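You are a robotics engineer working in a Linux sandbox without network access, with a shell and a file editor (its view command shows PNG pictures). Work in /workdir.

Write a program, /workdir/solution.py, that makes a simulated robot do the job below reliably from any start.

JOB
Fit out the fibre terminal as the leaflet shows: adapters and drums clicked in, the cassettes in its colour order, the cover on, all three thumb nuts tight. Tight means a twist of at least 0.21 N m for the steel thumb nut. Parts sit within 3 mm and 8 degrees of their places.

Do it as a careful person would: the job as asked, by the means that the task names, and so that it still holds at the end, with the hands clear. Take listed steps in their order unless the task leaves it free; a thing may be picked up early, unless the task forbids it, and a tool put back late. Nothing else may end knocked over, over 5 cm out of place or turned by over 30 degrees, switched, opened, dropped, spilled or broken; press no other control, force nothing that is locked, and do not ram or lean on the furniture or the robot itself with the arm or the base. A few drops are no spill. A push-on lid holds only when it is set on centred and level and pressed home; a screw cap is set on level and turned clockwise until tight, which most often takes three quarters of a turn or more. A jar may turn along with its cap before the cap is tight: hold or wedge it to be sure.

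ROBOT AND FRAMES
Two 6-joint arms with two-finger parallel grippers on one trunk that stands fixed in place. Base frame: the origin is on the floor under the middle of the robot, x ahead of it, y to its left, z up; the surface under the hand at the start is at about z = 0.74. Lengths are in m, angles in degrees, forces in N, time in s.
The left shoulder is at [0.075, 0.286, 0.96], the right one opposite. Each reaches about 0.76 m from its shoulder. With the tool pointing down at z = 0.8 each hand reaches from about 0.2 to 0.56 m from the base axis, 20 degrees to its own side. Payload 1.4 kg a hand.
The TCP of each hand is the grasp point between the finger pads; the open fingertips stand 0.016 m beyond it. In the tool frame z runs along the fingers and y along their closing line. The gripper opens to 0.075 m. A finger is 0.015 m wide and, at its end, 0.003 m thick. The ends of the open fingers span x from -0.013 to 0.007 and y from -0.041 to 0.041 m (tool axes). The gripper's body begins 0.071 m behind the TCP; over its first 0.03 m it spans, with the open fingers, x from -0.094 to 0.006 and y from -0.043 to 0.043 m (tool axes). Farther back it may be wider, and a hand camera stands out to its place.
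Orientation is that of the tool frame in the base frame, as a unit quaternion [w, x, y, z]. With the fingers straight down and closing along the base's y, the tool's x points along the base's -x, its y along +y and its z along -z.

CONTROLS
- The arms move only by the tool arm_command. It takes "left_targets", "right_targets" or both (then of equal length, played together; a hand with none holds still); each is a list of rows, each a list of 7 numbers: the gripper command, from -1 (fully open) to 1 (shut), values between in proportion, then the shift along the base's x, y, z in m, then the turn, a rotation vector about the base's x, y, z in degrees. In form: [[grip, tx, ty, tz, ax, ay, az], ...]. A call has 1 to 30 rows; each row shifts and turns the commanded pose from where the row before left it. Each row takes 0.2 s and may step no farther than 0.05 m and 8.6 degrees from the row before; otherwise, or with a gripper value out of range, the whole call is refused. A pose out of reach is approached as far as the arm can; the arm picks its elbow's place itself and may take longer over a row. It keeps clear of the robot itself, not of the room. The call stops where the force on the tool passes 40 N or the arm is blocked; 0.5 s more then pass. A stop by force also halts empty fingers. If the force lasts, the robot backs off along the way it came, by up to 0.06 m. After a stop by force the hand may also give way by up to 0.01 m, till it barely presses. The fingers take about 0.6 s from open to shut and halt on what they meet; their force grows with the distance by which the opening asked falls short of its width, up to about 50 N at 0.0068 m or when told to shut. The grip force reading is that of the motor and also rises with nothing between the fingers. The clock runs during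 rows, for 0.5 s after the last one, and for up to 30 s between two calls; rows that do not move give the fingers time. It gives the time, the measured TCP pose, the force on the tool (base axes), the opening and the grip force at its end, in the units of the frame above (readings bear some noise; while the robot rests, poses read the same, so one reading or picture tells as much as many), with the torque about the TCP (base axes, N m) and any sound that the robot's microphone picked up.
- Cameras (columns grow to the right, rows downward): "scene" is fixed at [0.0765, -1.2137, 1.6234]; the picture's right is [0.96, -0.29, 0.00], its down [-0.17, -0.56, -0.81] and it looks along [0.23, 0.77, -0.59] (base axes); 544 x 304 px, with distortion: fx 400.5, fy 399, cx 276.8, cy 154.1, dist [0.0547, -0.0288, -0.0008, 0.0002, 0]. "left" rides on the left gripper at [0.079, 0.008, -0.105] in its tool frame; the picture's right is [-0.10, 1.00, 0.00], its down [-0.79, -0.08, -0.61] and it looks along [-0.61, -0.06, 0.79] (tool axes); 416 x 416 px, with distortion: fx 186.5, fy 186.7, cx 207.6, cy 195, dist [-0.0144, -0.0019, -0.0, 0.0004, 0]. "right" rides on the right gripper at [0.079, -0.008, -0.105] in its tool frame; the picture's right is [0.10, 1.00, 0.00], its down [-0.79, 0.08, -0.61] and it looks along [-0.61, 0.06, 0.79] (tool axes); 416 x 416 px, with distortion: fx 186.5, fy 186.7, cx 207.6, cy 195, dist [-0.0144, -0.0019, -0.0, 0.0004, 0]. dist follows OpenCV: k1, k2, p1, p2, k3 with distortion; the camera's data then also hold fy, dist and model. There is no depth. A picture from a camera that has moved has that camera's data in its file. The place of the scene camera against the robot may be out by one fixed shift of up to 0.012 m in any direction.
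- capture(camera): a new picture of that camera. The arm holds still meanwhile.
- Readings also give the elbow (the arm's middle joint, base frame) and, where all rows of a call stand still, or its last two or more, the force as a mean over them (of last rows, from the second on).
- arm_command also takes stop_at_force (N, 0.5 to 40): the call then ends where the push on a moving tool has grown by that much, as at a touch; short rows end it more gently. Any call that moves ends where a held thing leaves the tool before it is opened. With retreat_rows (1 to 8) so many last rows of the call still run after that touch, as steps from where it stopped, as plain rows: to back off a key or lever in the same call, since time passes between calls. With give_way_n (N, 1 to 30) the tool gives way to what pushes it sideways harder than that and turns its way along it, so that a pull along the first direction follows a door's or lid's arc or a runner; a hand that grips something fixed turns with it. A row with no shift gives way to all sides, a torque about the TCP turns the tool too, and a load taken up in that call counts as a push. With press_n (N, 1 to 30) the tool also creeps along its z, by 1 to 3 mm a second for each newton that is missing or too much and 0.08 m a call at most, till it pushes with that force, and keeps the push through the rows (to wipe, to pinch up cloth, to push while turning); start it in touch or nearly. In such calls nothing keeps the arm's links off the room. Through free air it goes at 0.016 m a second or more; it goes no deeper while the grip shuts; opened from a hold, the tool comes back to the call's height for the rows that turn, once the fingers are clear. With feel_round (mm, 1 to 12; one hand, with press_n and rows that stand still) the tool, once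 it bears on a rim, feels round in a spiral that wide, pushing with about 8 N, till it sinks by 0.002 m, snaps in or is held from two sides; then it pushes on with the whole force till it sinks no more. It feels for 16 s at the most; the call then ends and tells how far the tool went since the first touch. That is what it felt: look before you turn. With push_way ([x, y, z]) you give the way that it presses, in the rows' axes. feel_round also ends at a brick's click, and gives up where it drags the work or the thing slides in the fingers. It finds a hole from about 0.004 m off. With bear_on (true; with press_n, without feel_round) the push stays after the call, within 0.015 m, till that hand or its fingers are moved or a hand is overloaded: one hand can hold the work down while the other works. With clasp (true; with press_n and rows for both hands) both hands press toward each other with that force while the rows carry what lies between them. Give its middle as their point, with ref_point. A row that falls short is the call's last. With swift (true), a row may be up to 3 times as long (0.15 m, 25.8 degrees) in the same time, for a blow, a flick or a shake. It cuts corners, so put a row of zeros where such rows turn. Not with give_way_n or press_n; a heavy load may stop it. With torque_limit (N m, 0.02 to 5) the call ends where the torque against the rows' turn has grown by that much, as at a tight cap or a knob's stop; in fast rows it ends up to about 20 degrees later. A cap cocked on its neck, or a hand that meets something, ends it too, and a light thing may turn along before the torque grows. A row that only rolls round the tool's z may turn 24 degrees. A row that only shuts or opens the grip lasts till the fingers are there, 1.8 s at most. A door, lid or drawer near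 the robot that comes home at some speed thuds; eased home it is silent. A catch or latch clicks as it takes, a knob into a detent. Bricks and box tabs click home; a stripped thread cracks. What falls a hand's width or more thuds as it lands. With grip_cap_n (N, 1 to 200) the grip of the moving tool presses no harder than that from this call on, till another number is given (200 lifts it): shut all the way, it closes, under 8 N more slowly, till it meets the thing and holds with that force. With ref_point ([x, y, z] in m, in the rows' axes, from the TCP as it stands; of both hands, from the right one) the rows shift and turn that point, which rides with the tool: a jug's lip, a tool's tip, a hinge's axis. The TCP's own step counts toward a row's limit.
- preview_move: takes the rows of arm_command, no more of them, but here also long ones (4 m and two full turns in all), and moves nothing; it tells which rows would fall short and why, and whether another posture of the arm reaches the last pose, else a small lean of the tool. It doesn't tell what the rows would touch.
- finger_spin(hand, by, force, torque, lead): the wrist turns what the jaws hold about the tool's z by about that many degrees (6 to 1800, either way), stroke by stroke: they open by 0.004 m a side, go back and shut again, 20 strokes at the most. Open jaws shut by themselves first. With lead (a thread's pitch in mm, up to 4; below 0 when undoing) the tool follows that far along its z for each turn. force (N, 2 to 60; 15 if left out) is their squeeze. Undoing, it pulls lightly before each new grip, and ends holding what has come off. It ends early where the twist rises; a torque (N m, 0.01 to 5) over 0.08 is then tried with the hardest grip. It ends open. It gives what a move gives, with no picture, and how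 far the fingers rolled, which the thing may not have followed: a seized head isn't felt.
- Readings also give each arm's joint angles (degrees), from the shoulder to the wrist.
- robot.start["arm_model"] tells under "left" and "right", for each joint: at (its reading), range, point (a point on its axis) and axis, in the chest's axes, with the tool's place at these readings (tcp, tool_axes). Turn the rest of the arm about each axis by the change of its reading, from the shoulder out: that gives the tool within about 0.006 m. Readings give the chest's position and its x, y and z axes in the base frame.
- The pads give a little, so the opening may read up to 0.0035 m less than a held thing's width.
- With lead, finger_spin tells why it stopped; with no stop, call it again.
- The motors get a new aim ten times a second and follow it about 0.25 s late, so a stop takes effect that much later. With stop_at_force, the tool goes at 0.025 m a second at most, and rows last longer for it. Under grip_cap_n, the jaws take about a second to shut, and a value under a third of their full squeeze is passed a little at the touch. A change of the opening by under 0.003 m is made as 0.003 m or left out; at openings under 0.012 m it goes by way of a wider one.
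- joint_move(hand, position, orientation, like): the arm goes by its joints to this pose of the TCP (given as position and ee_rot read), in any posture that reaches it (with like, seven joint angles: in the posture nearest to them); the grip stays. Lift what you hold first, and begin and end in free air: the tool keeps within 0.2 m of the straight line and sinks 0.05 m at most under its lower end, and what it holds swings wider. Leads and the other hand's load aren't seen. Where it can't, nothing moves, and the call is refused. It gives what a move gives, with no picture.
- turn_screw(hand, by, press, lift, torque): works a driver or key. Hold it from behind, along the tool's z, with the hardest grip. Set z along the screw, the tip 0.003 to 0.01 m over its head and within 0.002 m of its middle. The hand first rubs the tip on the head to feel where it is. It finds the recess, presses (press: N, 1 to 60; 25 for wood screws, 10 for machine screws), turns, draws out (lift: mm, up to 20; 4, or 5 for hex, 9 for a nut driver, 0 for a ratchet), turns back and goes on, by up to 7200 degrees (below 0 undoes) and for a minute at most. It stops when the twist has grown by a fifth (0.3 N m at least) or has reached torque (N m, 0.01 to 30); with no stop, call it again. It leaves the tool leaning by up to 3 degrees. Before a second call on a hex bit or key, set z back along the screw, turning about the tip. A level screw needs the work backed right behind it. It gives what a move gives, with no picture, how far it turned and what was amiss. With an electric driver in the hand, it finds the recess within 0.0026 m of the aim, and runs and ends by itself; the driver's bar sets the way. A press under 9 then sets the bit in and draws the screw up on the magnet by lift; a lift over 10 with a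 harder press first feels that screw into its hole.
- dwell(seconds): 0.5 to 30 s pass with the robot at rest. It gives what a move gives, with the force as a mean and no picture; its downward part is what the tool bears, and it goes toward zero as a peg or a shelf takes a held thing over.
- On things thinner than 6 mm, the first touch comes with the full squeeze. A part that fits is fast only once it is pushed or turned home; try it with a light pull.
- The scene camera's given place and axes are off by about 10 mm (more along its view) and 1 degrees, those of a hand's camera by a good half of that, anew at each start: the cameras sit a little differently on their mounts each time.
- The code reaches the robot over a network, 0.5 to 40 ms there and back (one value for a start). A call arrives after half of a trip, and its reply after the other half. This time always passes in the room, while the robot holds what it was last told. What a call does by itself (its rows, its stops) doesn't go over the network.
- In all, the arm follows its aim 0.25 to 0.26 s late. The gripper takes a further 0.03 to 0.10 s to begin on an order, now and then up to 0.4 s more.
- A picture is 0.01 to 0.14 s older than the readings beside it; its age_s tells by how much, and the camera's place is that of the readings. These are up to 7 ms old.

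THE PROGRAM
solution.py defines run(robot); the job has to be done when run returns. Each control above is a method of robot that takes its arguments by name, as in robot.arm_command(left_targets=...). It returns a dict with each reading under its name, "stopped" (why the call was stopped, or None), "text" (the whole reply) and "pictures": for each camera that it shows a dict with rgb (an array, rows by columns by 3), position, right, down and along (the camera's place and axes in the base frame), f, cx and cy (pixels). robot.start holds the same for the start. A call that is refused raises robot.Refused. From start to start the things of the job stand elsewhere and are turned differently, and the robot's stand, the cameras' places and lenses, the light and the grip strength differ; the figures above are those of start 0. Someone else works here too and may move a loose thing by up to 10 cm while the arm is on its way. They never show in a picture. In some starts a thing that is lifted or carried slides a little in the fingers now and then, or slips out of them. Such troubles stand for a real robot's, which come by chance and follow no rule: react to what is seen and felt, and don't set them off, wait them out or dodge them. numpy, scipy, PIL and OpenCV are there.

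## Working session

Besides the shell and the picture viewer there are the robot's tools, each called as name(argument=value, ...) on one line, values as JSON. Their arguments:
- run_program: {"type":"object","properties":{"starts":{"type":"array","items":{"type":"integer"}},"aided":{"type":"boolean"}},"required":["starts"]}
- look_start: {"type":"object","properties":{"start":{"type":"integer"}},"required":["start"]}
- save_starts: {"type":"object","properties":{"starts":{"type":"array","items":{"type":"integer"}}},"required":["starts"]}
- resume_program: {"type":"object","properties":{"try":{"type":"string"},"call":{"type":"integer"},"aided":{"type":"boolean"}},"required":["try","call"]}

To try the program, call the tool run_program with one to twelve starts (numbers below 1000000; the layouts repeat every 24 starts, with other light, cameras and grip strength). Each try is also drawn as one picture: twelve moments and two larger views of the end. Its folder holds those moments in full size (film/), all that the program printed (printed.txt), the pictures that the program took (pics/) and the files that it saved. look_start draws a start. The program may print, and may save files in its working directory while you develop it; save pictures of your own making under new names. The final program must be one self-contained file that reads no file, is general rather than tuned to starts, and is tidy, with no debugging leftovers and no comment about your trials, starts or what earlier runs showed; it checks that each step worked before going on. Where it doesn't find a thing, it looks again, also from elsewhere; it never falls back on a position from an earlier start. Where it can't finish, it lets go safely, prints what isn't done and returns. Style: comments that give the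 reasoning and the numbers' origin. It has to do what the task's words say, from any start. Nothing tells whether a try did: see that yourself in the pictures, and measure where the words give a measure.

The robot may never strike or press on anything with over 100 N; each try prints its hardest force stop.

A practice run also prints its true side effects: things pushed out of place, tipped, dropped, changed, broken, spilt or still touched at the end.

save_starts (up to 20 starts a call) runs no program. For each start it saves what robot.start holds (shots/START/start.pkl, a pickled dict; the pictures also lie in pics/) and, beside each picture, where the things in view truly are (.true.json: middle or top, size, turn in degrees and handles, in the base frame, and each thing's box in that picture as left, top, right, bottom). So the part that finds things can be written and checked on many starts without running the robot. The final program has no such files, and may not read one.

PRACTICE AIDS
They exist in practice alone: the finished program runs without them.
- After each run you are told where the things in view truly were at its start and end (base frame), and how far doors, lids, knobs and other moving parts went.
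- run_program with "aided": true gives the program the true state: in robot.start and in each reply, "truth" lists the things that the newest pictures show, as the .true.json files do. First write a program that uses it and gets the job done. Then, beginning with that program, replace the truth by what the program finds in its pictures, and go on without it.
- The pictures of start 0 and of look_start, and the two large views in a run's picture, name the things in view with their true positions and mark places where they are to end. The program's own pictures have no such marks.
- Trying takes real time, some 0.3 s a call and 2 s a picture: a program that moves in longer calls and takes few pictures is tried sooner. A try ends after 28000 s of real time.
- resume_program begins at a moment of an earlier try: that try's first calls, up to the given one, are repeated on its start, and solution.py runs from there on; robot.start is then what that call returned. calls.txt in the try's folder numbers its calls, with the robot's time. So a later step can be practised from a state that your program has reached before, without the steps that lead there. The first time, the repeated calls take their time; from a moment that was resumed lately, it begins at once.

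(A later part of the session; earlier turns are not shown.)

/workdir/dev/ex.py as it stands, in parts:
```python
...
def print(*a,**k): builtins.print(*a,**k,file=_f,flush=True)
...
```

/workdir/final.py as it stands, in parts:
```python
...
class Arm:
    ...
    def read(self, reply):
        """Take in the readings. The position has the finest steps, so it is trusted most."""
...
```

```bash
cd /workdir; cat src/b_shapes.py src/c_parts.py
```

```text
# ------------------------------------------------------------------ shapes

class Shape:
    """A solid of boxes (x0, x1, y0, y1, z0, z1) and upright tubes (x, y, outer radius,
    inner radius, z0, z1), with painted lines (start, end) and points along its edges."""

    def __init__(self, boxes=(), tubes=(), lines=(), spacing=1.5):
        self.boxes = np.sort(np.array(boxes, float).reshape(-1, 3, 2), 2)
        self.tubes = np.array(tubes, float).reshape(-1, 6)
        self.lines = np.array(lines, float).reshape(-1, 2, 3)
        self.spacing = spacing
        runs = []
        for box, axis in itertools.product(self.boxes, range(3)):
            for corner in itertools.product(*[b[:1] if i == axis else b for i, b in enumerate(box)]):
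                runs.append(self._run(corner, corner + np.ptp(box[axis]) * np.eye(3)[axis]))
        for x, y, outer, inner, z0, z1 in self.tubes:
            for r, z in itertools.product([r for r in (outer, inner) if r], (z0, z1)):
                a = np.linspace(0, 2 * np.pi, max(8, int(2 * np.pi * r / spacing)), endpoint=False)
                c, s = np.cos(a), np.sin(a)
                runs.append(np.c_[x + r * c, y + r * s, 0 * a + z, -s, c, 0 * a])
        runs = [r[self._is_corner(r)] for r in runs]
        self.runs = runs + [self._run(*ends) for ends in self.lines]
        points = np.vstack(self.runs)[:, :3]
        self.low, self.high = points.min(0), points.max(0)
        self.radius = np.hypot(points[:, 0], points[:, 1]).max()

    def _run(self, a, b):
        """Rows of (point, direction) along a straight edge."""
        a, way = np.array(a), np.subtract(b, a)
        length = np.linalg.norm(way)
        n = max(2, round(length / self.spacing))
        return np.c_[a + np.outer((np.arange(n) + 0.5) / n, way), np.tile(way / length, (n, 1))]

    def _is_corner(self, run):
        """An edge shows where one or three of the four quarters round it are solid."""
        u = np.where(abs(run[:, 5:]) > 0.9, [1.0, 0, 0], UP)
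        v = np.cross(run[:, 3:], u)
        solid = sum(self.distance(run[:, :3] + a * u + b * v) < 0 for a in (-0.2, 0.2) for b in (-0.2, 0.2))
        return solid % 2 == 1

    def distance(self, points):
        """How far points lie outside the solid (inside: below zero)."""
        p = points[..., None, :]
        nearest = np.full(points.shape[:-1], np.inf)
        if len(self.boxes):
            gaps = np.maximum(self.boxes[..., 0] - p, p - self.boxes[..., 1])
            outside = np.sqrt((np.maximum(gaps, 0) ** 2).sum(-1))
            nearest = (outside + np.minimum(gaps.max(-1), 0)).min(-1)
        if len(self.tubes):
            x, y, outer, inner, z0, z1 = self.tubes.T
            r = np.hypot(p[..., 0] - x, p[..., 1] - y)
            a = np.maximum(r - outer, np.where(inner > 0, inner - r, -np.inf))
            b = np.maximum(z0 - p[..., 2], p[..., 2] - z1)
            outside = np.hypot(np.maximum(a, 0), np.maximum(b, 0))
            nearest = np.minimum(nearest, (outside + np.minimum(np.maximum(a, b), 0)).min(-1))
        return nearest

    def hides(self, eye, points, grow=-0.1):
        """Which points the solid, grown by so much, hides from the eye."""
        way = points - eye
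        way = np.where(abs(way) < 1e-6, 1e-6, way)
        a = (self.boxes[..., 0] - grow - eye) / way[:, None]
        b = (self.boxes[..., 1] + grow - eye) / way[:, None]
        hidden = (np.maximum(np.minimum(a, b).max(2), 0) < np.minimum(np.maximum(a, b).min(2), 1)).any(1)
        _, _, outer, inner, z0, z1 = self.tubes.T
        off = eye[:2] - self.tubes[:, :2]
        A, B, C = (way[:, :2] ** 2).sum(1)[:, None], way[:, :2] @ off.T, (off ** 2).sum(1)
        root = np.sqrt(np.maximum(B * B - A * (C - (outer + grow) ** 2), 0))
        a, b = (z0 - grow - eye[2]) / way[:, 2:], (z1 + grow - eye[2]) / way[:, 2:]
        enter = np.maximum(np.maximum((-B - root) / A, np.minimum(a, b)), 0)
        leave = np.minimum(np.minimum((-B + root) / A, np.maximum(a, b)), 1)
        widest = np.maximum(C + 2 * B * enter + A * enter ** 2, C + 2 * B * leave + A * leave ** 2)
        bore = np.where(inner > 0, np.maximum(inner - grow, 0), 0)
        return hidden | ((enter < leave) & (widest > bore ** 2)).any(1)

    def surface(self):
        """Points just under the surface, some ten to a side, and the normals there."""
        step = np.prod(self.high - self.low) ** (1 / 3) / 10
        points = np.transpose(mesh(*[np.arange(a - step / 2, b + step, step) for a, b in zip(self.low, self.high)]))
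        points = points[abs(self.distance(points)) < 0.51 * step]
        normals = np.transpose([self.distance(points + e) - self.distance(points - e) for e in 0.1 * np.eye(3)])
        normals /= np.linalg.norm(normals, axis=1, keepdims=True) + 1e-9
        return points - normals * (self.distance(points)[:, None] + 0.5), normals

    def edges(self, eye):
        """Points, directions and run numbers of the edges and outlines that the eye sees."""
        runs = list(self.runs)
        for x, y, r, _, z0, z1 in self.tubes:
            towards = np.arctan2(eye[1] - y, eye[0] - x)
            aside = np.arccos(min(1, r / np.hypot(eye[0] - x, eye[1] - y)))
            for a in (towards - aside, towards + aside):
                foot = np.array([x + r * np.cos(a), y + r * np.sin(a), 0])
                runs.append(self._run(foot + z0 * UP, foot + z1 * UP))
        rows = np.vstack(runs)
        number = np.repeat(np.arange(len(runs)), [len(r) for r in runs])
        seen = ~self.hides(eye, rows[:, :3])
        return rows[seen, :3], rows[seen, 3:], number[seen]


def mirrored(box, x=True, y=True):
    """A box and its mirror images across x = 0 and y = 0."""
    return [np.multiply(box, [a, a, b, b, 1, 1]) for a in (1, -1)[:1 + x] for b in (1, -1)[:1 + y]]


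def shifted(boxes, x, y):
    return [np.add(box, [x, x, y, y, 0, 0]) for box in boxes]


def rectangle(x, y, z):
    corners = [(-x, -y, z), (x, -y, z), (x, y, z), (-x, y, z)]
    return list(zip(corners, corners[1:] + corners[:1]))


# All sizes below were measured in close pictures of the hand cameras. A part's
# origin is the middle of its underside, with x along its longer side.

SLOTS = [(-75.8, 6.7)] + [(-44.3 + 37.9 * i, 13.2) for i in range(4)]  # middle, half width
RAIL_Y, STACK, CRADLE, MIDDLE_ROW, POST_X, NOTCHES = -55, (-55, 47), (62, 47), -8, 113, (-70, 0, 70)
HALF_X, HALF_Y, WALL, RIM, FLOOR = 130, 105, 3.4, 32.8, 3.1
LID = 33.6  # the cover's top, over its own rim
THREAD = 6.6  # turns of a nut on its stud, with a pitch of 1 mm
HANDLE = (-34.5, 34.5, -6.7, 6.7, LID, 57.3)
FINGERTIPS = np.array([[-6.5, 0, 16], [6.5, 0, 16]])  # the ends of a finger's edge, in tool axes


def housing_solids():
    """Boxes and tubes of the housing without its floor; -y is the notched front."""
    inner_x, inner_y = HALF_X - WALL, HALF_Y - WALL
    boxes = mirrored((inner_x, HALF_X, -HALF_Y, HALF_Y, FLOOR, RIM), y=False)
    boxes += [(-inner_x, inner_x, inner_y, HALF_Y, FLOOR, RIM), (-inner_x, inner_x, -HALF_Y, -inner_y, FLOOR, 11)]
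    ends = [-inner_x] + [x + side for x in NOTCHES for side in (-11, 11)] + [inner_x]
    boxes += [(a, b, -HALF_Y, -inner_y, 11, RIM) for a, b in zip(ends[::2], ends[1::2])]
    rail = [(-94, 94, -8, 8, FLOOR, 17)]
    ends = [-94] + [x + side * half for x, half in SLOTS for side in (-1, 1)] + [94]
    for a, b in zip(ends[::2], ends[1::2]):
        rail += mirrored((a, b, 1.7, 8, 17, 24), x=False)
    cradle = [(-36, 36, -20, 20, FLOOR, 9)] + mirrored((40.4, 44.8, -16, 16, FLOOR, 15.5), y=False)
    cradle += mirrored((30, 40, 25.3, 30, FLOOR, 15.7))
    tubes = [(*STACK, 2.7, 0, FLOOR, 46.6), (0, MIDDLE_ROW, 14.6, 11.6, FLOOR, 9)]
    for side in (-1, 1):
        tubes += [(STACK[0] + side * 38, STACK[1], 2.7, 0, FLOOR, 42.8), (side * 62, MIDDLE_ROW, 4.8, 0, FLOOR, 18.5),
                  (side * POST_X, 0, 8, 0, FLOOR, 63), (side * POST_X, 0, 2.7, 0, 63, 74)]
    return boxes + shifted(rail, 0, RAIL_Y) + shifted(cradle, *CRADLE), tubes


def adapter_shape(half, caps):
    boxes = [(-half, half, -13.7, 13.7, 0, 9)] + mirrored((half, half + 4.7, -1.5, 1.5, 0, 9), y=False)
    for x in caps:
        boxes += mirrored((x - 4.4, x + 4.4, 13.7, 18.9, 1, 8), x=False)
    return Shape(boxes, lines=[((-half, y, 9), (half, y, 9)) for y in (-4.25, 4.25)], spacing=1)


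def cassette_shape():
    boxes = [(-50, 50, -28, 28, 0, 4)] + mirrored((-50, 50, 25.1, 28, 4, 9), x=False)
    boxes += mirrored((47.1, 50, -25.1, 25.1, 4, 9), y=False)
    return Shape(boxes, [(0, 0, 9.2, 3.7, 4, 8.5)] + [(x, 0, 12.5, 11.1, 4, 7.5) for x in (-29, 29)])


def grommet_shape():
    return Shape([(-10.6, 10.6, -2.1, 2.1, 3, 22)] + mirrored((-14.2, 14.2, 2.1, 7.5, 0, 22), x=False), spacing=1)


def cover_lines():
    """The cover is clear, so its edges are drawn as lines that nothing of it hides."""
    label = np.array(rectangle(30, 8, LID + 0.3))
    return np.array([*rectangle(HALF_X - 0.8, HALF_Y - 0.8, LID), *label + [0, 87.4, 0], *label - [0, 87.4, 0]])


def housing_shape():
    boxes, tubes = housing_solids()
    return Shape([(-HALF_X, HALF_X, -HALF_Y, HALF_Y, 0, FLOOR), *boxes], tubes, spacing=2.5)


def patch(xs, ys, z):
    return np.transpose(mesh(xs, ys, [z]))


def disc(radius, z):
    return np.vstack([[0, 0, 0], circle(8) * radius / 2, circle(8) * radius]) + z * UP


# Degrees about the jaws' closing line. At 52 the camera would be as low as the fingertips.
TILTS = (-8, 0, 8, 16, 22, 28, 35, 42, 49)


class Hold:
    """A way to hold a part: across width, with the fingers ending tip above its underside.

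    It has one tool pose (in the part's axes) for each heading that the part's symmetry
    makes alike. A rough hold is off the middle, or steep, and only serves to fetch the part.
    """

    def __init__(self, width, tip, tilt, headings, at=(0, 0), turn=0, rough=False):
        self.width, self.tip, self.tilt, self.turn = width, tip, tilt, turn
        self.rough = rough or tilt > 35
        R = pointing(0, tilt * DEG)
        # The middle of the pads' ends comes over the place, their lowest corner to tip.
        position = -R @ [0, 0, 11]
        position[2] = tip - (FINGERTIPS @ R.T)[:, 2].min()
        self.headings = np.multiply(headings, DEG)
        self.pose = flat(*at, turn * DEG) @ frame(position, R)
        self.poses = flat(0, 0, self.headings) @ self.pose
        self.slack = 5  # by which the shut jaws may miss the width
        self.release = self  # the hold as which the part is put down again


class Kind:
    """A sort of thing. Its marks are points of known colour, the most telling first. Each of
    its grasps is (width, tip, place, turn), the first being the one by which it is fitted.
    Shut fingertips press it home at its button, and draw it along by one of its handles.
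    The more the hand is tilted, the flatter the camera's view; tight fits bear less of that.
    Its coat gives the colour at any point of its surface, if that is not all of the first mark's.
    Between the dark fingers, its outline shows so much (mm) smaller as its shrink tells."""

    def __init__(self, name, count, shape, marks=(), grasps=(), hull=None, button=None, handles=None,
                 steepest=35, coat=None, shrink=0.0):
        self.name, self.count, self.shape, self.marks = name, count, shape, marks
        self.steepest, self.shrink = steepest, shrink
        self.coat = coat or (lambda *point: marks[0][0] if marks else "light")
        self.round = not len(shape.boxes)
        self.height, self.radius = shape.high[2], shape.radius
        self.small = bool(self.radius < 40)  # such a part is easily mistaken, for something else or as it lies
        self.tall = self.height > 2 * shape.high[:2].min()  # such a part may tip
        self.button = np.array(button or (0, 0, self.height))
        self.handles = np.array(handles or [self.button])
        self.hull = hull or (shape if self.round else Shape([np.c_[shape.low, shape.high]], spacing=20))
        self.corners = np.array(list(itertools.product(*np.c_[shape.low, shape.high])))
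        self.half = shape.high[:2]
        sides = [np.linspace(a, b, int(np.linalg.norm(np.subtract(b, a)) / 12) + 2) for a, b in rectangle(*self.half, 0)]
        self.outline = circle(12) * self.radius if self.round else np.vstack(sides)
        headings = range(0, 360, 15 if self.round else 180)
        self.holds = [Hold(width, tip, tilt, headings, *place, rough=i > 0)
                      for i, (width, tip, *place) in enumerate(grasps) for tilt in TILTS]
        if self.round:  # it shoots out of fingers that end short of its middle, as steep ones easily do
            self.holds[-2:] = [Hold(hold.width, min(hold.tip, 6), hold.tilt, headings, (4, 0)) for hold in self.holds[-2:]]

    def skin(self):
        """Points of the surface, the normals there, and their colours."""
        points, normals = self.shape.surface()
        return points, normals, np.array([self.coat(*point) for point in points])

    def middle(self):
        return (self.skin[0].min(0) + self.skin[0].max(0)) / 2

    def beyond(self, poses, points):
        """How far, in plan view, points lie outside the footprint at each pose."""
        local = abs(apply(inverse(poses), points)[..., :2])
        if self.round:
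            return np.linalg.norm(local, axis=-1) - self.radius
        x, y = np.moveaxis(local - self.half, -1, 0)
        return np.hypot(np.maximum(x, 0), np.maximum(y, 0)) + np.minimum(np.maximum(x, y), 0)


def adapter(colour, count, half, caps):
    marks = [(colour, patch(span(half - 2, 2.2), (-11, -8, 8, 11), 9)), ("pale", patch(span(half - 2, 2.2), [0], 9)),
             ("black", patch(caps, (-16.5, 16.5), 8))]
    return Kind(colour + " adapter", count, adapter_shape(half, caps), marks,
                [(38, 0), (2 * half + 9.4, 0, (0, 0), 90)], steepest=28,
                coat=lambda x, y, z: "black" if abs(y) > 13.7 else "plain" if abs(y) < 4.25 and z > 8 else colour)


def housing():
    """It is slid by a wall: at the corners' sides, the middles, and between the notches."""
    kind = Kind("housing", 1, housing_shape(), hull=Shape(*housing_solids(), spacing=20))
    places = [((x, HALF_Y - WALL / 2), 0) for x in (-100, -35, 35, 100)] + [((HALF_X - WALL / 2, y), 90) for y in (-65, 65)]
    kind.holds = [Hold(WALL, 16, tilt, (0, 180), at, turn + flip)
                  for at, turn in places for flip in (0, 180) for tilt in (0, 16, 28)]
    return kind


HOUSING = housing()
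SINGLE, TWIN = adapter("blue", 1, 6.4, [0]), adapter("green", 4, 12.9, [-6.4, 6.4])
SPLITTER = Kind("splitter", 1, Shape([(-40, 40, -25, 25, 0, 12)], lines=rectangle(32, 10.9, 12)),
                [("pale", patch(span(29, 9.7), (-8.5, 8.5), 12)), ("black", patch(span(36, 12), (-21, -16, 16, 21), 12))],
                [(50, 0), (50, 0, (-25, 0))], handles=[(-28, 0, 12), (28, 0, 12)], shrink=0.3,
                coat=lambda x, y, z: "light" if abs(x) < 32 and abs(y) < 10.9 and z > 11 else "black")
CASSETTES = [Kind(colour + " cassette", 1, cassette_shape(), [(colour, patch(span(47, 15.7), span(25, 12.5), 7))],
                  [(56, 0), (56, 0, (-35, 0))], button=(20, 18, 4), handles=[(-29, 0, 4), (29, 0, 4)])
             for colour in ("blue", "orange", "green", "brown")]  # from the bottom up, as in the leaflet
NUT = Kind("thumb nut", 3, Shape(tubes=[(0, 0, 7, 2.8, 0, 5.2), (0, 0, 14, 0, 5.2, 13.5), (0, 0, 13, 0, 14.6, 15)], spacing=1),
           [("steel", disc(11, 15))], [(28, 3)], hull=Shape(tubes=[(0, 0, 14, 0, 0, 15)]), steepest=16,
           coat=lambda *point: "light")
CAPSULE = Kind("capsule", 1, Shape(tubes=[(0, 0, 10.55, 0, 1.1, 24.4), (0, 0, 10.85, 0, 24.4, 28.9), (0, 0, 9.45, 0, 29.6, 30)], spacing=1),
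               [("orange", disc(8, 30))], [(22, 12)], hull=Shape(tubes=[(0, 0, 11, 0, 0, 30)]), shrink=-0.15,
               coat=lambda x, y, z: "orange" if z > 24.4 else "light")
DRUM = Kind("drum", 2, Shape(tubes=[(0, 0, 14.5, 5, 0, 16), (0, 0, 14.5, 0, 16, 19.9), (0, 0, 16.25, 11.6, 19.9, 22.1)], spacing=1),
            [("yellow", disc(14, 22))], [(32, 12)], steepest=22)
GROMMET = Kind("grommet", 3, grommet_shape(), [("black", np.transpose(mesh(span(12, 6), (-5, 5), (2, 20))))],
               [(15, 6), (15, 12, (-8, 0)), (29, 12, (0, 0), 90)], steepest=28, shrink=0.3)
COVER = Kind("cover", 1, Shape([HANDLE], lines=[*cover_lines(), *rectangle(HALF_X, HALF_Y, 0)], spacing=2),
             [("yellow", patch(span(27, 6.75), (83, 92), LID)), ("yellow", patch(span(27, 6.75), (-83, -92), LID)),
              ("pale", patch(span(30, 10), (-3, 3), 57))],
             [(14, LID + 3)], hull=Shape([(-HALF_X, HALF_X, -HALF_Y, HALF_Y, 0, LID), HANDLE], spacing=15),
             handles=[(0, -80, LID), (0, 80, LID), (-90, 0, LID), (90, 0, LID)])
BY_HANDLE = [Hold(14, RIM + LID + 4, tilt, (0, 180)) for tilt in TILTS]  # holds on the closed housing
KINDS = [COVER, SPLITTER, *CASSETTES, TWIN, SINGLE, DRUM, CAPSULE, GROMMET, NUT]

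# What stays put: the strip that the adapters lie on, the leaflet on its easel (which leans
# back by 25 degrees from its front, -y), and the beam that carries the arms.
STRIP = Kind("strip", 1, Shape([(-130, 130, -7, 7, 0, 8)], spacing=2), [("black", patch(span(126, 6), (-4, 4), 8))])
EASEL = Shape([(-225, 225, 0.36 * z - 85, 85, z, z + 40) for z in range(0, 320, 40)], spacing=200)
LEAFLET = Kind("leaflet", 1, EASEL, hull=EASEL)
TRUNK = Kind("trunk", 1, Shape([(-135, 135, -380, 380, 0, 165)], spacing=200))


class Seat:
    """Where a part belongs in the housing. Its underside meets the guides at the height
    entry. It is pressed home with push (N), or, without one, till it clicks."""

    def __init__(self, name, kind, x, y, z, entry, push=None):
        self.name, self.kind, self.pose, self.push = name, kind, frame([x, y, z]), push
        self.depth = entry - z
        self.thing, self.fast = None, False
        self.tries = 0  # to press or screw home what is on it
        self.turns = THREAD  # that a nut may still need


def leaflet_steps():
    """The seats of steps 2 to 10 of the leaflet; within each list the order is free."""
    sides = (("left", -1), ("right", 1))
    return [
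        [Seat(f"adapter {i + 1}", TWIN if i else SINGLE, x, RAIL_Y, 17, 24) for i, (x, _) in enumerate(SLOTS)],
        [Seat("splitter", SPLITTER, *CRADLE, 9, 16, 10)],
        *[[Seat(kind.name, kind, *STACK, FLOOR + 9 * i, 46, 6)] for i, kind in enumerate(CASSETTES)],
        [Seat("stack nut", NUT, *STACK, FLOOR + 36, 46.6, 4)],
        [Seat("capsule", CAPSULE, 0, MIDDLE_ROW, FLOOR, 9, 8)]
        + [Seat(f"{name} drum", DRUM, 62 * side, MIDDLE_ROW, FLOOR, 18.5) for name, side in sides],
        [Seat(f"grommet {i + 1}", GROMMET, x, WALL / 2 - HALF_Y, 11, RIM, 12) for i, x in enumerate(NOTCHES)],
        [Seat("cover", COVER, 0, 0, RIM, 44, 14)],
        [Seat(f"{name} cover nut", NUT, POST_X * side, 0, RIM + LID, 74, 4) for name, side in sides],
    ]


@functools.cache
def assembly(*seats):
    """The housing with the parts of these seats, as one shape."""
    parts = [(HOUSING.shape, np.zeros(3))] + [(seat.kind.shape, seat.pose[:3, 3]) for seat in seats]
    return Shape(np.vstack([shape.boxes + place[:, None] for shape, place in parts]),
                 np.vstack([shape.tubes + (x, y, 0, 0, z, z) for shape, (x, y, z) in parts]),
                 np.vstack([shape.lines + place for shape, place in parts]), spacing=2.5)


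# The hand, in tool axes. At these depths z a finger runs from its front face back
# to the given x and is so thick; measured in pictures of one hand by the other.
FINGER_Z = np.array([16, 6, -5, -12, -22, -31, -44, -52])
FINGER_BACK = np.array([-6.5, -16, -27, -35, -47, -62, -96, -96])
FINGER_THICK = np.array([2.8, 4.5, 6.4, 7.6, 11.7, 15.5, 21.5, 24])
FINGER_FRONT = 6.8
BODY = [(-96, 10, -48, 48, -101, -62), (-76, -12, -32, 32, -170, -101)]
# The outline of a finger as its own camera sees it: x, y beyond half the opening, z.
FINGER_OUTLINE = np.array([(-39.9, 1.9, -23), (-22.8, 0.5, -5), (-5.5, 0.3, 16), (6.5, 0.3, 16),
                           (6.5, 2.8, 16), (7, 7.4, -11.5), (7.1, 11.7, -22), (7, 19.4, -40)])
TIP = frame([0, 0, 16])


def hand_pieces(opening):
    """Corner points of convex pieces that together make up the hand."""
    pieces = [list(itertools.product(*np.reshape(box, (3, 2)))) for box in BODY]
    for side in (-1, 1):
        levels = [[(x, side * (opening / 2 + y), z) for x in (FINGER_FRONT, back) for y in (0, thick)]
                  for z, back, thick in zip(FINGER_Z, FINGER_BACK, FINGER_THICK)]
        levels.append([(x, y, -70) for x, y, _ in levels[-1]])
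        pieces += [lower + upper for lower, upper in zip(levels, levels[1:])]
    return np.array(pieces, float)


def hand_points(opening, mount):
    """Points over the hand's surface, closest together near the fingertips."""
    points = []
    for z in (16, 12, 7, 1, -6, -14, -23, -33, -44, -54):
        back, thick = (np.interp(-z, -FINGER_Z, table) for table in (FINGER_BACK, FINGER_THICK))
        for x in np.linspace(back, FINGER_FRONT, int((FINGER_FRONT - back) / (6 - z / 8)) + 2):
            points += [(x, side * (opening / 2 + y), z) for side in (-1, 1) for y in (0, thick)]
    for box in BODY:
        points += itertools.product(np.linspace(*box[:2], 5), np.linspace(*box[2:4], 5), box[5:])
    # The camera is a 20 mm cube just behind its lens, on a stick from the motor.
    cube = apply(mount, list(itertools.product((-11, 0, 11), (-11, 0, 11), (-22, 0))))
    return np.vstack([points, cube, np.linspace((-12, 0, -120), cube.mean(0), 6)])
```

```bash
cd /workdir; cat > dev/lint.py <<'E'
"""undefined globals, unused globals / attributes / locals, long lines"""
import ast,sys,builtins,symtable,re,collections
src=open(sys.argv[1]).read(); tree=ast.parse(src); top=symtable.symtable(src,'f','exec')
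defined={s.get_name() for s in top.get_symbols() if s.is_assigned() or s.is_imported() or s.is_namespace()}
def walk(t):
    for s in t.get_symbols():
        if s.is_global() and s.is_referenced() and s.get_name() not in defined and not hasattr(builtins,s.get_name()): print('UNDEFINED',t.get_name(),s.get_name())
        if t.get_type()=='function' and s.is_local() and not s.is_referenced() and s.get_name() not in('_','self','.0'):
            def used(c): return any(x.get_name()==s.get_name() and x.is_free() for x in c.get_symbols()) or any(used(k) for k in c.get_children())
            if not any(used(c) for c in t.get_children()): print('unused local',t.get_name(),s.get_name())
    for c in t.get_children(): walk(c)
walk(top)
loads=collections.Counter(n.id for n in ast.walk(tree) if isinstance(n,ast.Name) and isinstance(n.ctx,ast.Load))
print('unused globals',[d for d in defined if not loads[d]])
al={n.attr for n in ast.walk(tree) if isinstance(n,ast.Attribute) and isinstance(n.ctx,ast.Load)}
st={n.attr for n in ast.walk(tree) if isinstance(n,ast.Attribute) and isinstance(n.ctx,ast.Store)}|{f.name for c in ast.walk(tree) if isinstance(c,ast.ClassDef) for f in c.body if isinstance(f,ast.FunctionDef)}
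print('unused attrs',sorted(st-al))
own={n.attr for n in ast.walk(tree) if isinstance(n,ast.Attribute) and isinstance(n.value,ast.Name) and n.value.id in('self','arm','thing','seat','shot','kind','hold','clue')}
print('unknown attrs',sorted(own-st))
L=src.splitlines(); print(len(L),'lines; longest',max(map(len,L)),'over 120:',sum(len(l)>120 for l in L),'DEV' in src)
E
python dev/lint.py final.py
```

```text
unused local mirrored box
unused local mirrored y
unused local shifted x
unused local shifted y
unused local __init__ headings
unused local lambda point
unused local lambda x
unused local lambda point
unused local lambda x
unused local lambda y
unused local hand_pieces opening
unused local hand_pieces side
unused local hand_pieces z
unused local hand_pieces thick
unused local hand_points opening
unused local hand_points thick
unused local hand_points x
unused local visible seen
unused local best_lie attitudes
unused local rated reach
unused local rated pose
unused local all_attitudes count
unused local line down
unused local cross fence
unused local find_fingers outline
unused local outline opening
unused local __init__ robot
unused local obstacles but
unused local screens but
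unused local misses housing
unused local survey x
unused local survey y
unused local survey turn
unused local survey places
unused local rests outward
unused local take_stock support
unused local take_stock trust
unused local support votes
unused local claim taken
unused local clues kind
unused local clues but
unused local press trouble
unused local twirl down
unused local best_spot hoped
unused local transfer home
unused local advance order
unused globals []
unused attrs []
unknown attrs []
3006 lines; longest 140 over 120: 28 False
```

```bash
cd /workdir/dev; export OMP_NUM_THREADS=1; cat devtools.py | head -90; cat x7.py x9.py; awk 'length>120' ../final.py
```

```text
import os, pickle, time, traceback, numpy as np, builtins
np.set_printoptions(precision=1,suppress=True,linewidth=190)
class Dev:
    def __init__(s):
        live='/runs/' in os.getcwd() or os.path.exists('.link')
        s.f=open('log.txt','w') if live else None; s.g=open('calls.log','w') if live else None
        s.meta=[]; s.t0=time.time(); s.truth=None; s.clock=0; s.n=0; s.hook=lambda job: None; s.nut=lambda *a: None; s.saved=0
    def __call__(s,*a):
        builtins.print(f'[{s.clock:.0f}s c{s.n} p{len(s.meta)-1}]',*[round(float(x),2) if isinstance(x,(float,np.floating)) else x for x in a],file=s.f,flush=True)
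    def shot(s,shot):
        shot.index=len(s.meta); s.meta.append(dict(balance=shot.arm.balance,truth=s.truth,scene=s.scene(),arm=shot.arm.name,q=shot.q,opening=shot.opening,focal=shot.focal,centre=shot.centre,lens=shot.lens,mount=shot.arm.mount,offsets=shot.arm.offsets,fits=[],time=s.clock,clutter=None,table=shot.arm.table_colour))
        if s.g and len(s.meta)%25==0: pickle.dump(s.meta,open('meta.pkl','wb'))
    def scene(s):
        j=getattr(s,'J',None); return j and dict(H=j.housing.pose,things=[(t.kind.name,t.pose,t.seat and t.seat.name,t.held) for t in j.things],fixtures=[(t.kind.name,t.pose) for t in j.fixtures],table=j.table)
    def fit(s,shot,name,pose,share,tag=''):
        if hasattr(shot,'index') and s.meta: s.meta[shot.index]['fits'].append((name,np.linalg.inv(shot.pose)@pose,share,tag)); s.meta[shot.index].update(mount=shot.arm.mount,offsets=shot.arm.offsets,table=shot.arm.table_colour)
    def six(s,v): return np.r_[v[:3],np.degrees(v[3:])]
    def xyw(s,T): return np.array([T[0,3],T[1,3],np.degrees(np.arctan2(T[1,0],T[0,0])),T[2,3],np.degrees(np.arccos(min(1,T[2,2])))]).round().astype(int)
    def stock(s,kind,score,pose,sure): s('stock',kind.name,score,sure,s.xyw(pose))
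    def rest(s,kind,rated): pass
    def crash(s): s('CRASH',traceback.format_exc())
    def job(s,job): s.J=job; s.hook(job)
    def height(s,job,shot,seat):
        import lib; S=job.place_of(seat,0); P,sh=shot.search(lib.NUT.shape,lib.raised(S,lib.span(5,1)[:,None]+4),lib.SEATED); s.fit(shot,lib.NUT.name,P,sh,'nut'); s('height',s.six(lib.step_to(S,P))[2],sh)
    def truly(s,job,arm):
        "estimated and true place of the held part's middle in the housing's axes, turned to the hand's heading"
        import lib
        if not s.truth: return
        L=s.truth if isinstance(s.truth,list) else s.truth.get('things',[]); k=arm.thing.kind
        H=next((t for t in L if 'housing' in t['name']),None); key={'blue adapter':'single','green adapter':'twin'}.get(k.name,k.name.split()[0] if 'cass' in k.name else k.name.split()[-1])
        mid=lib.apply(arm.load,[0,0,k.height/2]); C=[t for t in L if key in t['name'] and ('cass' in t['name'])==('cass' in k.name)]
        if not H or not C: return
        t=min(C,key=lambda t:np.linalg.norm(np.multiply(t['centre'],1e3)-lib.TABLE-mid)); c=np.multiply(t['centre'],1e3)-lib.TABLE
        if np.linalg.norm(c-mid)>40: return
        w=lib.yaw_of(job.housing.pose); w=w+lib.wrapped(np.radians(H['yaw'])-w,np.pi); Ht=lib.flat(H['centre'][0]*1e3,H['centre'][1]*1e3,w)
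        e=lib.apply(lib.inverse(job.housing.pose),mid)-lib.apply(lib.inverse(Ht),c); h=lib.yaw_of(lib.inverse(job.housing.pose)@arm.tool)
        s('truly',k.name,e@lib.rot(2,h),'tilt',t['tilt'],'est',np.degrees(np.arccos(min(1,(lib.inverse(job.housing.pose)@arm.load)[2,2]))))
    def watch(s,robot):
        class W:
            start=robot.start; Refused=robot.Refused
            def __getattr__(w,k):
                def f(**kw):
                    r=getattr(robot,k)(**kw); s.clock=r.get('time',s.clock); s.truth=r.get('truth',s.truth); s.last=r; s.n+=1
                    h=next((n for n in('left','right') if n+'_targets' in kw or n in(kw.get('hand'),kw.get('camera'))),'left'); rows=np.array(kw.get(h+'_targets',[[0]*7]))
                    extra=[l[:200] for l in r['text'].splitlines() if not l.startswith(('left','right','chest','time','stops so','truth'))] if k!='capture' else ''
                    if s.g and k!='capture': builtins.print(s.n,f'{s.clock:.1f}',k[:3],h[0],len(rows),f'g{rows[-1,0]:.2f}',rows[:,1:4].sum(0)*1e3,rows[:,4:].sum(0),{a:b for a,b in kw.items() if np.isscalar(b) and a not in('hand','camera')} or '','>',np.array(r[h+'_position'])*1e3-[0,0,740],r[h+'_contact_force'],r[h+'_moment'],round(r[h+'_grip_width']*1e3,1),r[h+'_grasp_force'],extra or '',file=s.g,flush=True)
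                    for l in extra:
                        if l.startswith('heard') and 'snap' not in l: s('HEARD',l)
                    return r
                return f
        s.truth=robot.start.get('truth'); return W()
    def save(s):
        if s.g: pickle.dump(s.meta,open('meta.pkl','wb'))
        s('cpu',time.process_time(),'wall',time.time()-s.t0)
DEV=Dev()
from lib import *; import lib,os
N=int(os.getcwd().split('start')[-1].split('/')[0]) if 'start' in os.getcwd() else 0
CAP=4300
def hook(job):
    adv=job.advance; last=[0,0]; crash=DEV.crash; n=[0]
    def advance(s):
        c=sum(x.fast for st in job.steps for x in st)
        if c>last[0]: last[:]=c,DEV.clock
        if DEV.clock>CAP or DEV.clock>last[1]+750: raise KeyboardInterrupt
        adv(s)
    def crashed():
        crash(); n[0]+=1
        if n[0]>2: raise KeyboardInterrupt
    job.advance=advance; DEV.crash=crashed
def run(robot):
    DEV.hook=hook; lib.print=lambda *a: None
    try: lib.run(robot)
    except KeyboardInterrupt: DEV.save()
    print(round(DEV.clock),[s.name for s in sum(DEV.J.open_steps(),[])])
# smoke: drop on the loose cover; thread a nut
from x8 import *; import x8
def drop(job,kind):
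    C=next(t for t in job.loose if t.kind is COVER)
    opts=[(p.cost,t,p) for t in job.loose if t.kind is kind for p in job.picks(t) if not p.blockers and p.hold.tilt<=28 and not p.hold.rough]
    for k in range(30):
        off=rng.uniform(-1,1,2)*[80,65]
        if abs(off[1])<35: continue
        for c,t,p in sorted(opts,key=lambda o:o[0]):
            P=C.pose@flat(*off,rng.uniform(0,6.3),70)@p.hold.poses; l=p.arm.leeway(P)
            if l.max()>25:
                arm=p.arm; P=P[l.argmax()]@inverse(p.hold.pose); job.take(t,p); job.travel(arm,P@inverse(arm.grip)); DEV('DROP',kind.name,*arm.load[:3,3])
                arm.jaws(min(p.hold.width+25,75)); arm.line(raised(arm.goal,20)); arm.jaws(SHUT); return True
def hook(job):
    def w():
        job.get_bearings()
        if N==362:
            job.steps=[st for st in job.steps if st[0].kind is NUT][:1]+job.steps[-1:]
            for i in range(8):
                if job.steps[0][0].thing or DEV.clock>420: break
                if job.attempt(job.recover): job.attempt(lambda: job.advance(job.steps[0]))
            return
        for kind in [[GROMMET,NUT,CAPSULE],[NUT,CAPSULE,GROMMET]][N%2]:
            if DEV.clock>330: break
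            job.want=sum(t.kind is kind for t in job.things); got=[]
            job.attempt(job.recover); job.attempt(lambda: got.append(drop(job,kind)))
            if not got or not got[0]: continue
            t0=DEV.clock
            for i in range(8):
                if job.attempt(job.recover):
                    ok=not job.lost and sum(t.kind is kind for t in job.things)>=job.want and not any(t.fallen for t in job.things)
                    if ok or DEV.clock>520: break
                    job.attempt(lambda: mend(job,kind))
            DEV('RESULT',kind.name,ok,i,round(DEV.clock-t0))
            if not ok: return
    job.work=w
def run(robot):
    DEV.hook=hook; lib.print=lambda *a: None
    lib.run(robot)
        sides = [np.linspace(a, b, int(np.linalg.norm(np.subtract(b, a)) / 12) + 2) for a, b in rectangle(*self.half, 0)]
            self.holds[-2:] = [Hold(hold.width, min(hold.tip, 6), hold.tilt, headings, (4, 0)) for hold in self.holds[-2:]]
    places = [((x, HALF_Y - WALL / 2), 0) for x in (-100, -35, 35, 100)] + [((HALF_X - WALL / 2, y), 90) for y in (-65, 65)]
                [("pale", patch(span(29, 9.7), (-8.5, 8.5), 12)), ("black", patch(span(36, 12), (-21, -16, 16, 21), 12))],
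NUT = Kind("thumb nut", 3, Shape(tubes=[(0, 0, 7, 2.8, 0, 5.2), (0, 0, 14, 0, 5.2, 13.5), (0, 0, 13, 0, 14.6, 15)], spacing=1),
CAPSULE = Kind("capsule", 1, Shape(tubes=[(0, 0, 10.55, 0, 1.1, 24.4), (0, 0, 10.85, 0, 24.4, 28.9), (0, 0, 9.45, 0, 29.6, 30)], spacing=1),
DRUM = Kind("drum", 2, Shape(tubes=[(0, 0, 14.5, 5, 0, 16), (0, 0, 14.5, 0, 16, 19.9), (0, 0, 16.25, 11.6, 19.9, 22.1)], spacing=1),
    guess = best_oblong(np.where(pale, 1, -1) * seen * (xs[:, None] < 800), xs, ys, HOUSING.half, (5, 25), range(0, 180, 6))
    return (shares[0] + shares.mean(0)) / 2 - 2 * spill, np.min([seen.min(0) / 0.5, seen[0] / 0.8, border_seen / 0.6], 0)
                u, v = shot.pixels(apply(thing.pose, shot.visible(thing.kind.shape, thing.pose)[0])).round().astype(int).T
        grain = shot.grain - cv2.GaussianBlur(shot.grain.real, (0, 0), 3) - 1j * cv2.GaussianBlur(shot.grain.imag, (0, 0), 3)
        inside = facing[front] @ self.paint[(self.coats[front, None], *at(shot.pixels(apply(pose, self.points[front]))))]
            poses = around(rest, span(4, max(1, kind.radius / 80)), [0] if kind.round else span(min(8, 400 / kind.radius), 1.5))
            return np.average([votes.get(shot, 0) for shot in views] + [0], weights=[weight(s, pose) for s in views] + [0.1])
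            t.gap(kind, pose[None])[0] > -7 - kind.radius / 8 and t.kind.beyond(t.pose, pose[:3, 3]) > 6 for t in others)
        sightings = [(shot, self.sight_housing(shot, 15)) for shot in shots if shot.shows(self.housing.pose[None, :3, 3])[0]]
        points = points[np.minimum(points[:, :2] - self.table[0], self.table[1] - points[:, :2]).min(1) > (reach - 140) / 14]
        """The share of a seated part's edges that a picture shows, and its height; None if the housing does not show."""
    least = tips - ((hand @ turns.transpose(0, 2, 1))[..., 2] - 4 - 0.04 * np.linalg.norm(hand - TIP[:3, 3], axis=1)).min(1)
        picks = [grip._replace(cost=grip.cost / 2 + costs[grip.hold]) for grip in self.grips(costs, thing.pose, GAPE, thing)]
            spots = spots[(apart(spots, old) > 30) | (abs(wrapped(yaw_of(spots) - yaw_of(old), np.pi)) * (not kind.round) > 15 * DEG)]
            tools = moved(tools, point - np.outer(over, home / distance * kind.half.min()) - np.outer(tip_height(tools), UP))
                hit = [t for t in self.obstacles(thing) if t.gap(kind, swept).min() < min(8, t.gap(kind, swept[:1])[0] - 2)]
        way = [Thing(thing.kind, moved(thing.pose, home * length / np.linalg.norm(home))) for length in (0, 60, 120, 180)]
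        lengths, before = csgraph.dijkstra(csr_matrix((cost, (a, b)), (toll.size,) * 2), indices=start, return_predecessors=True)
        if kind is COVER or any(self.holds_nut(seat, shots) for seat in self.open_steps()[0] if seat.kind is kind is NUT):
            if seat.kind is kind and not seat.thing and upright and square and np.hypot(x, y) < 3.5 and z < seat.depth + 4:
            costs = np.where(arm.leeway(world) > 0, tilt / DEG / 10 + np.maximum(20 - arm.leeway(world), 0) / 10, np.inf)
```

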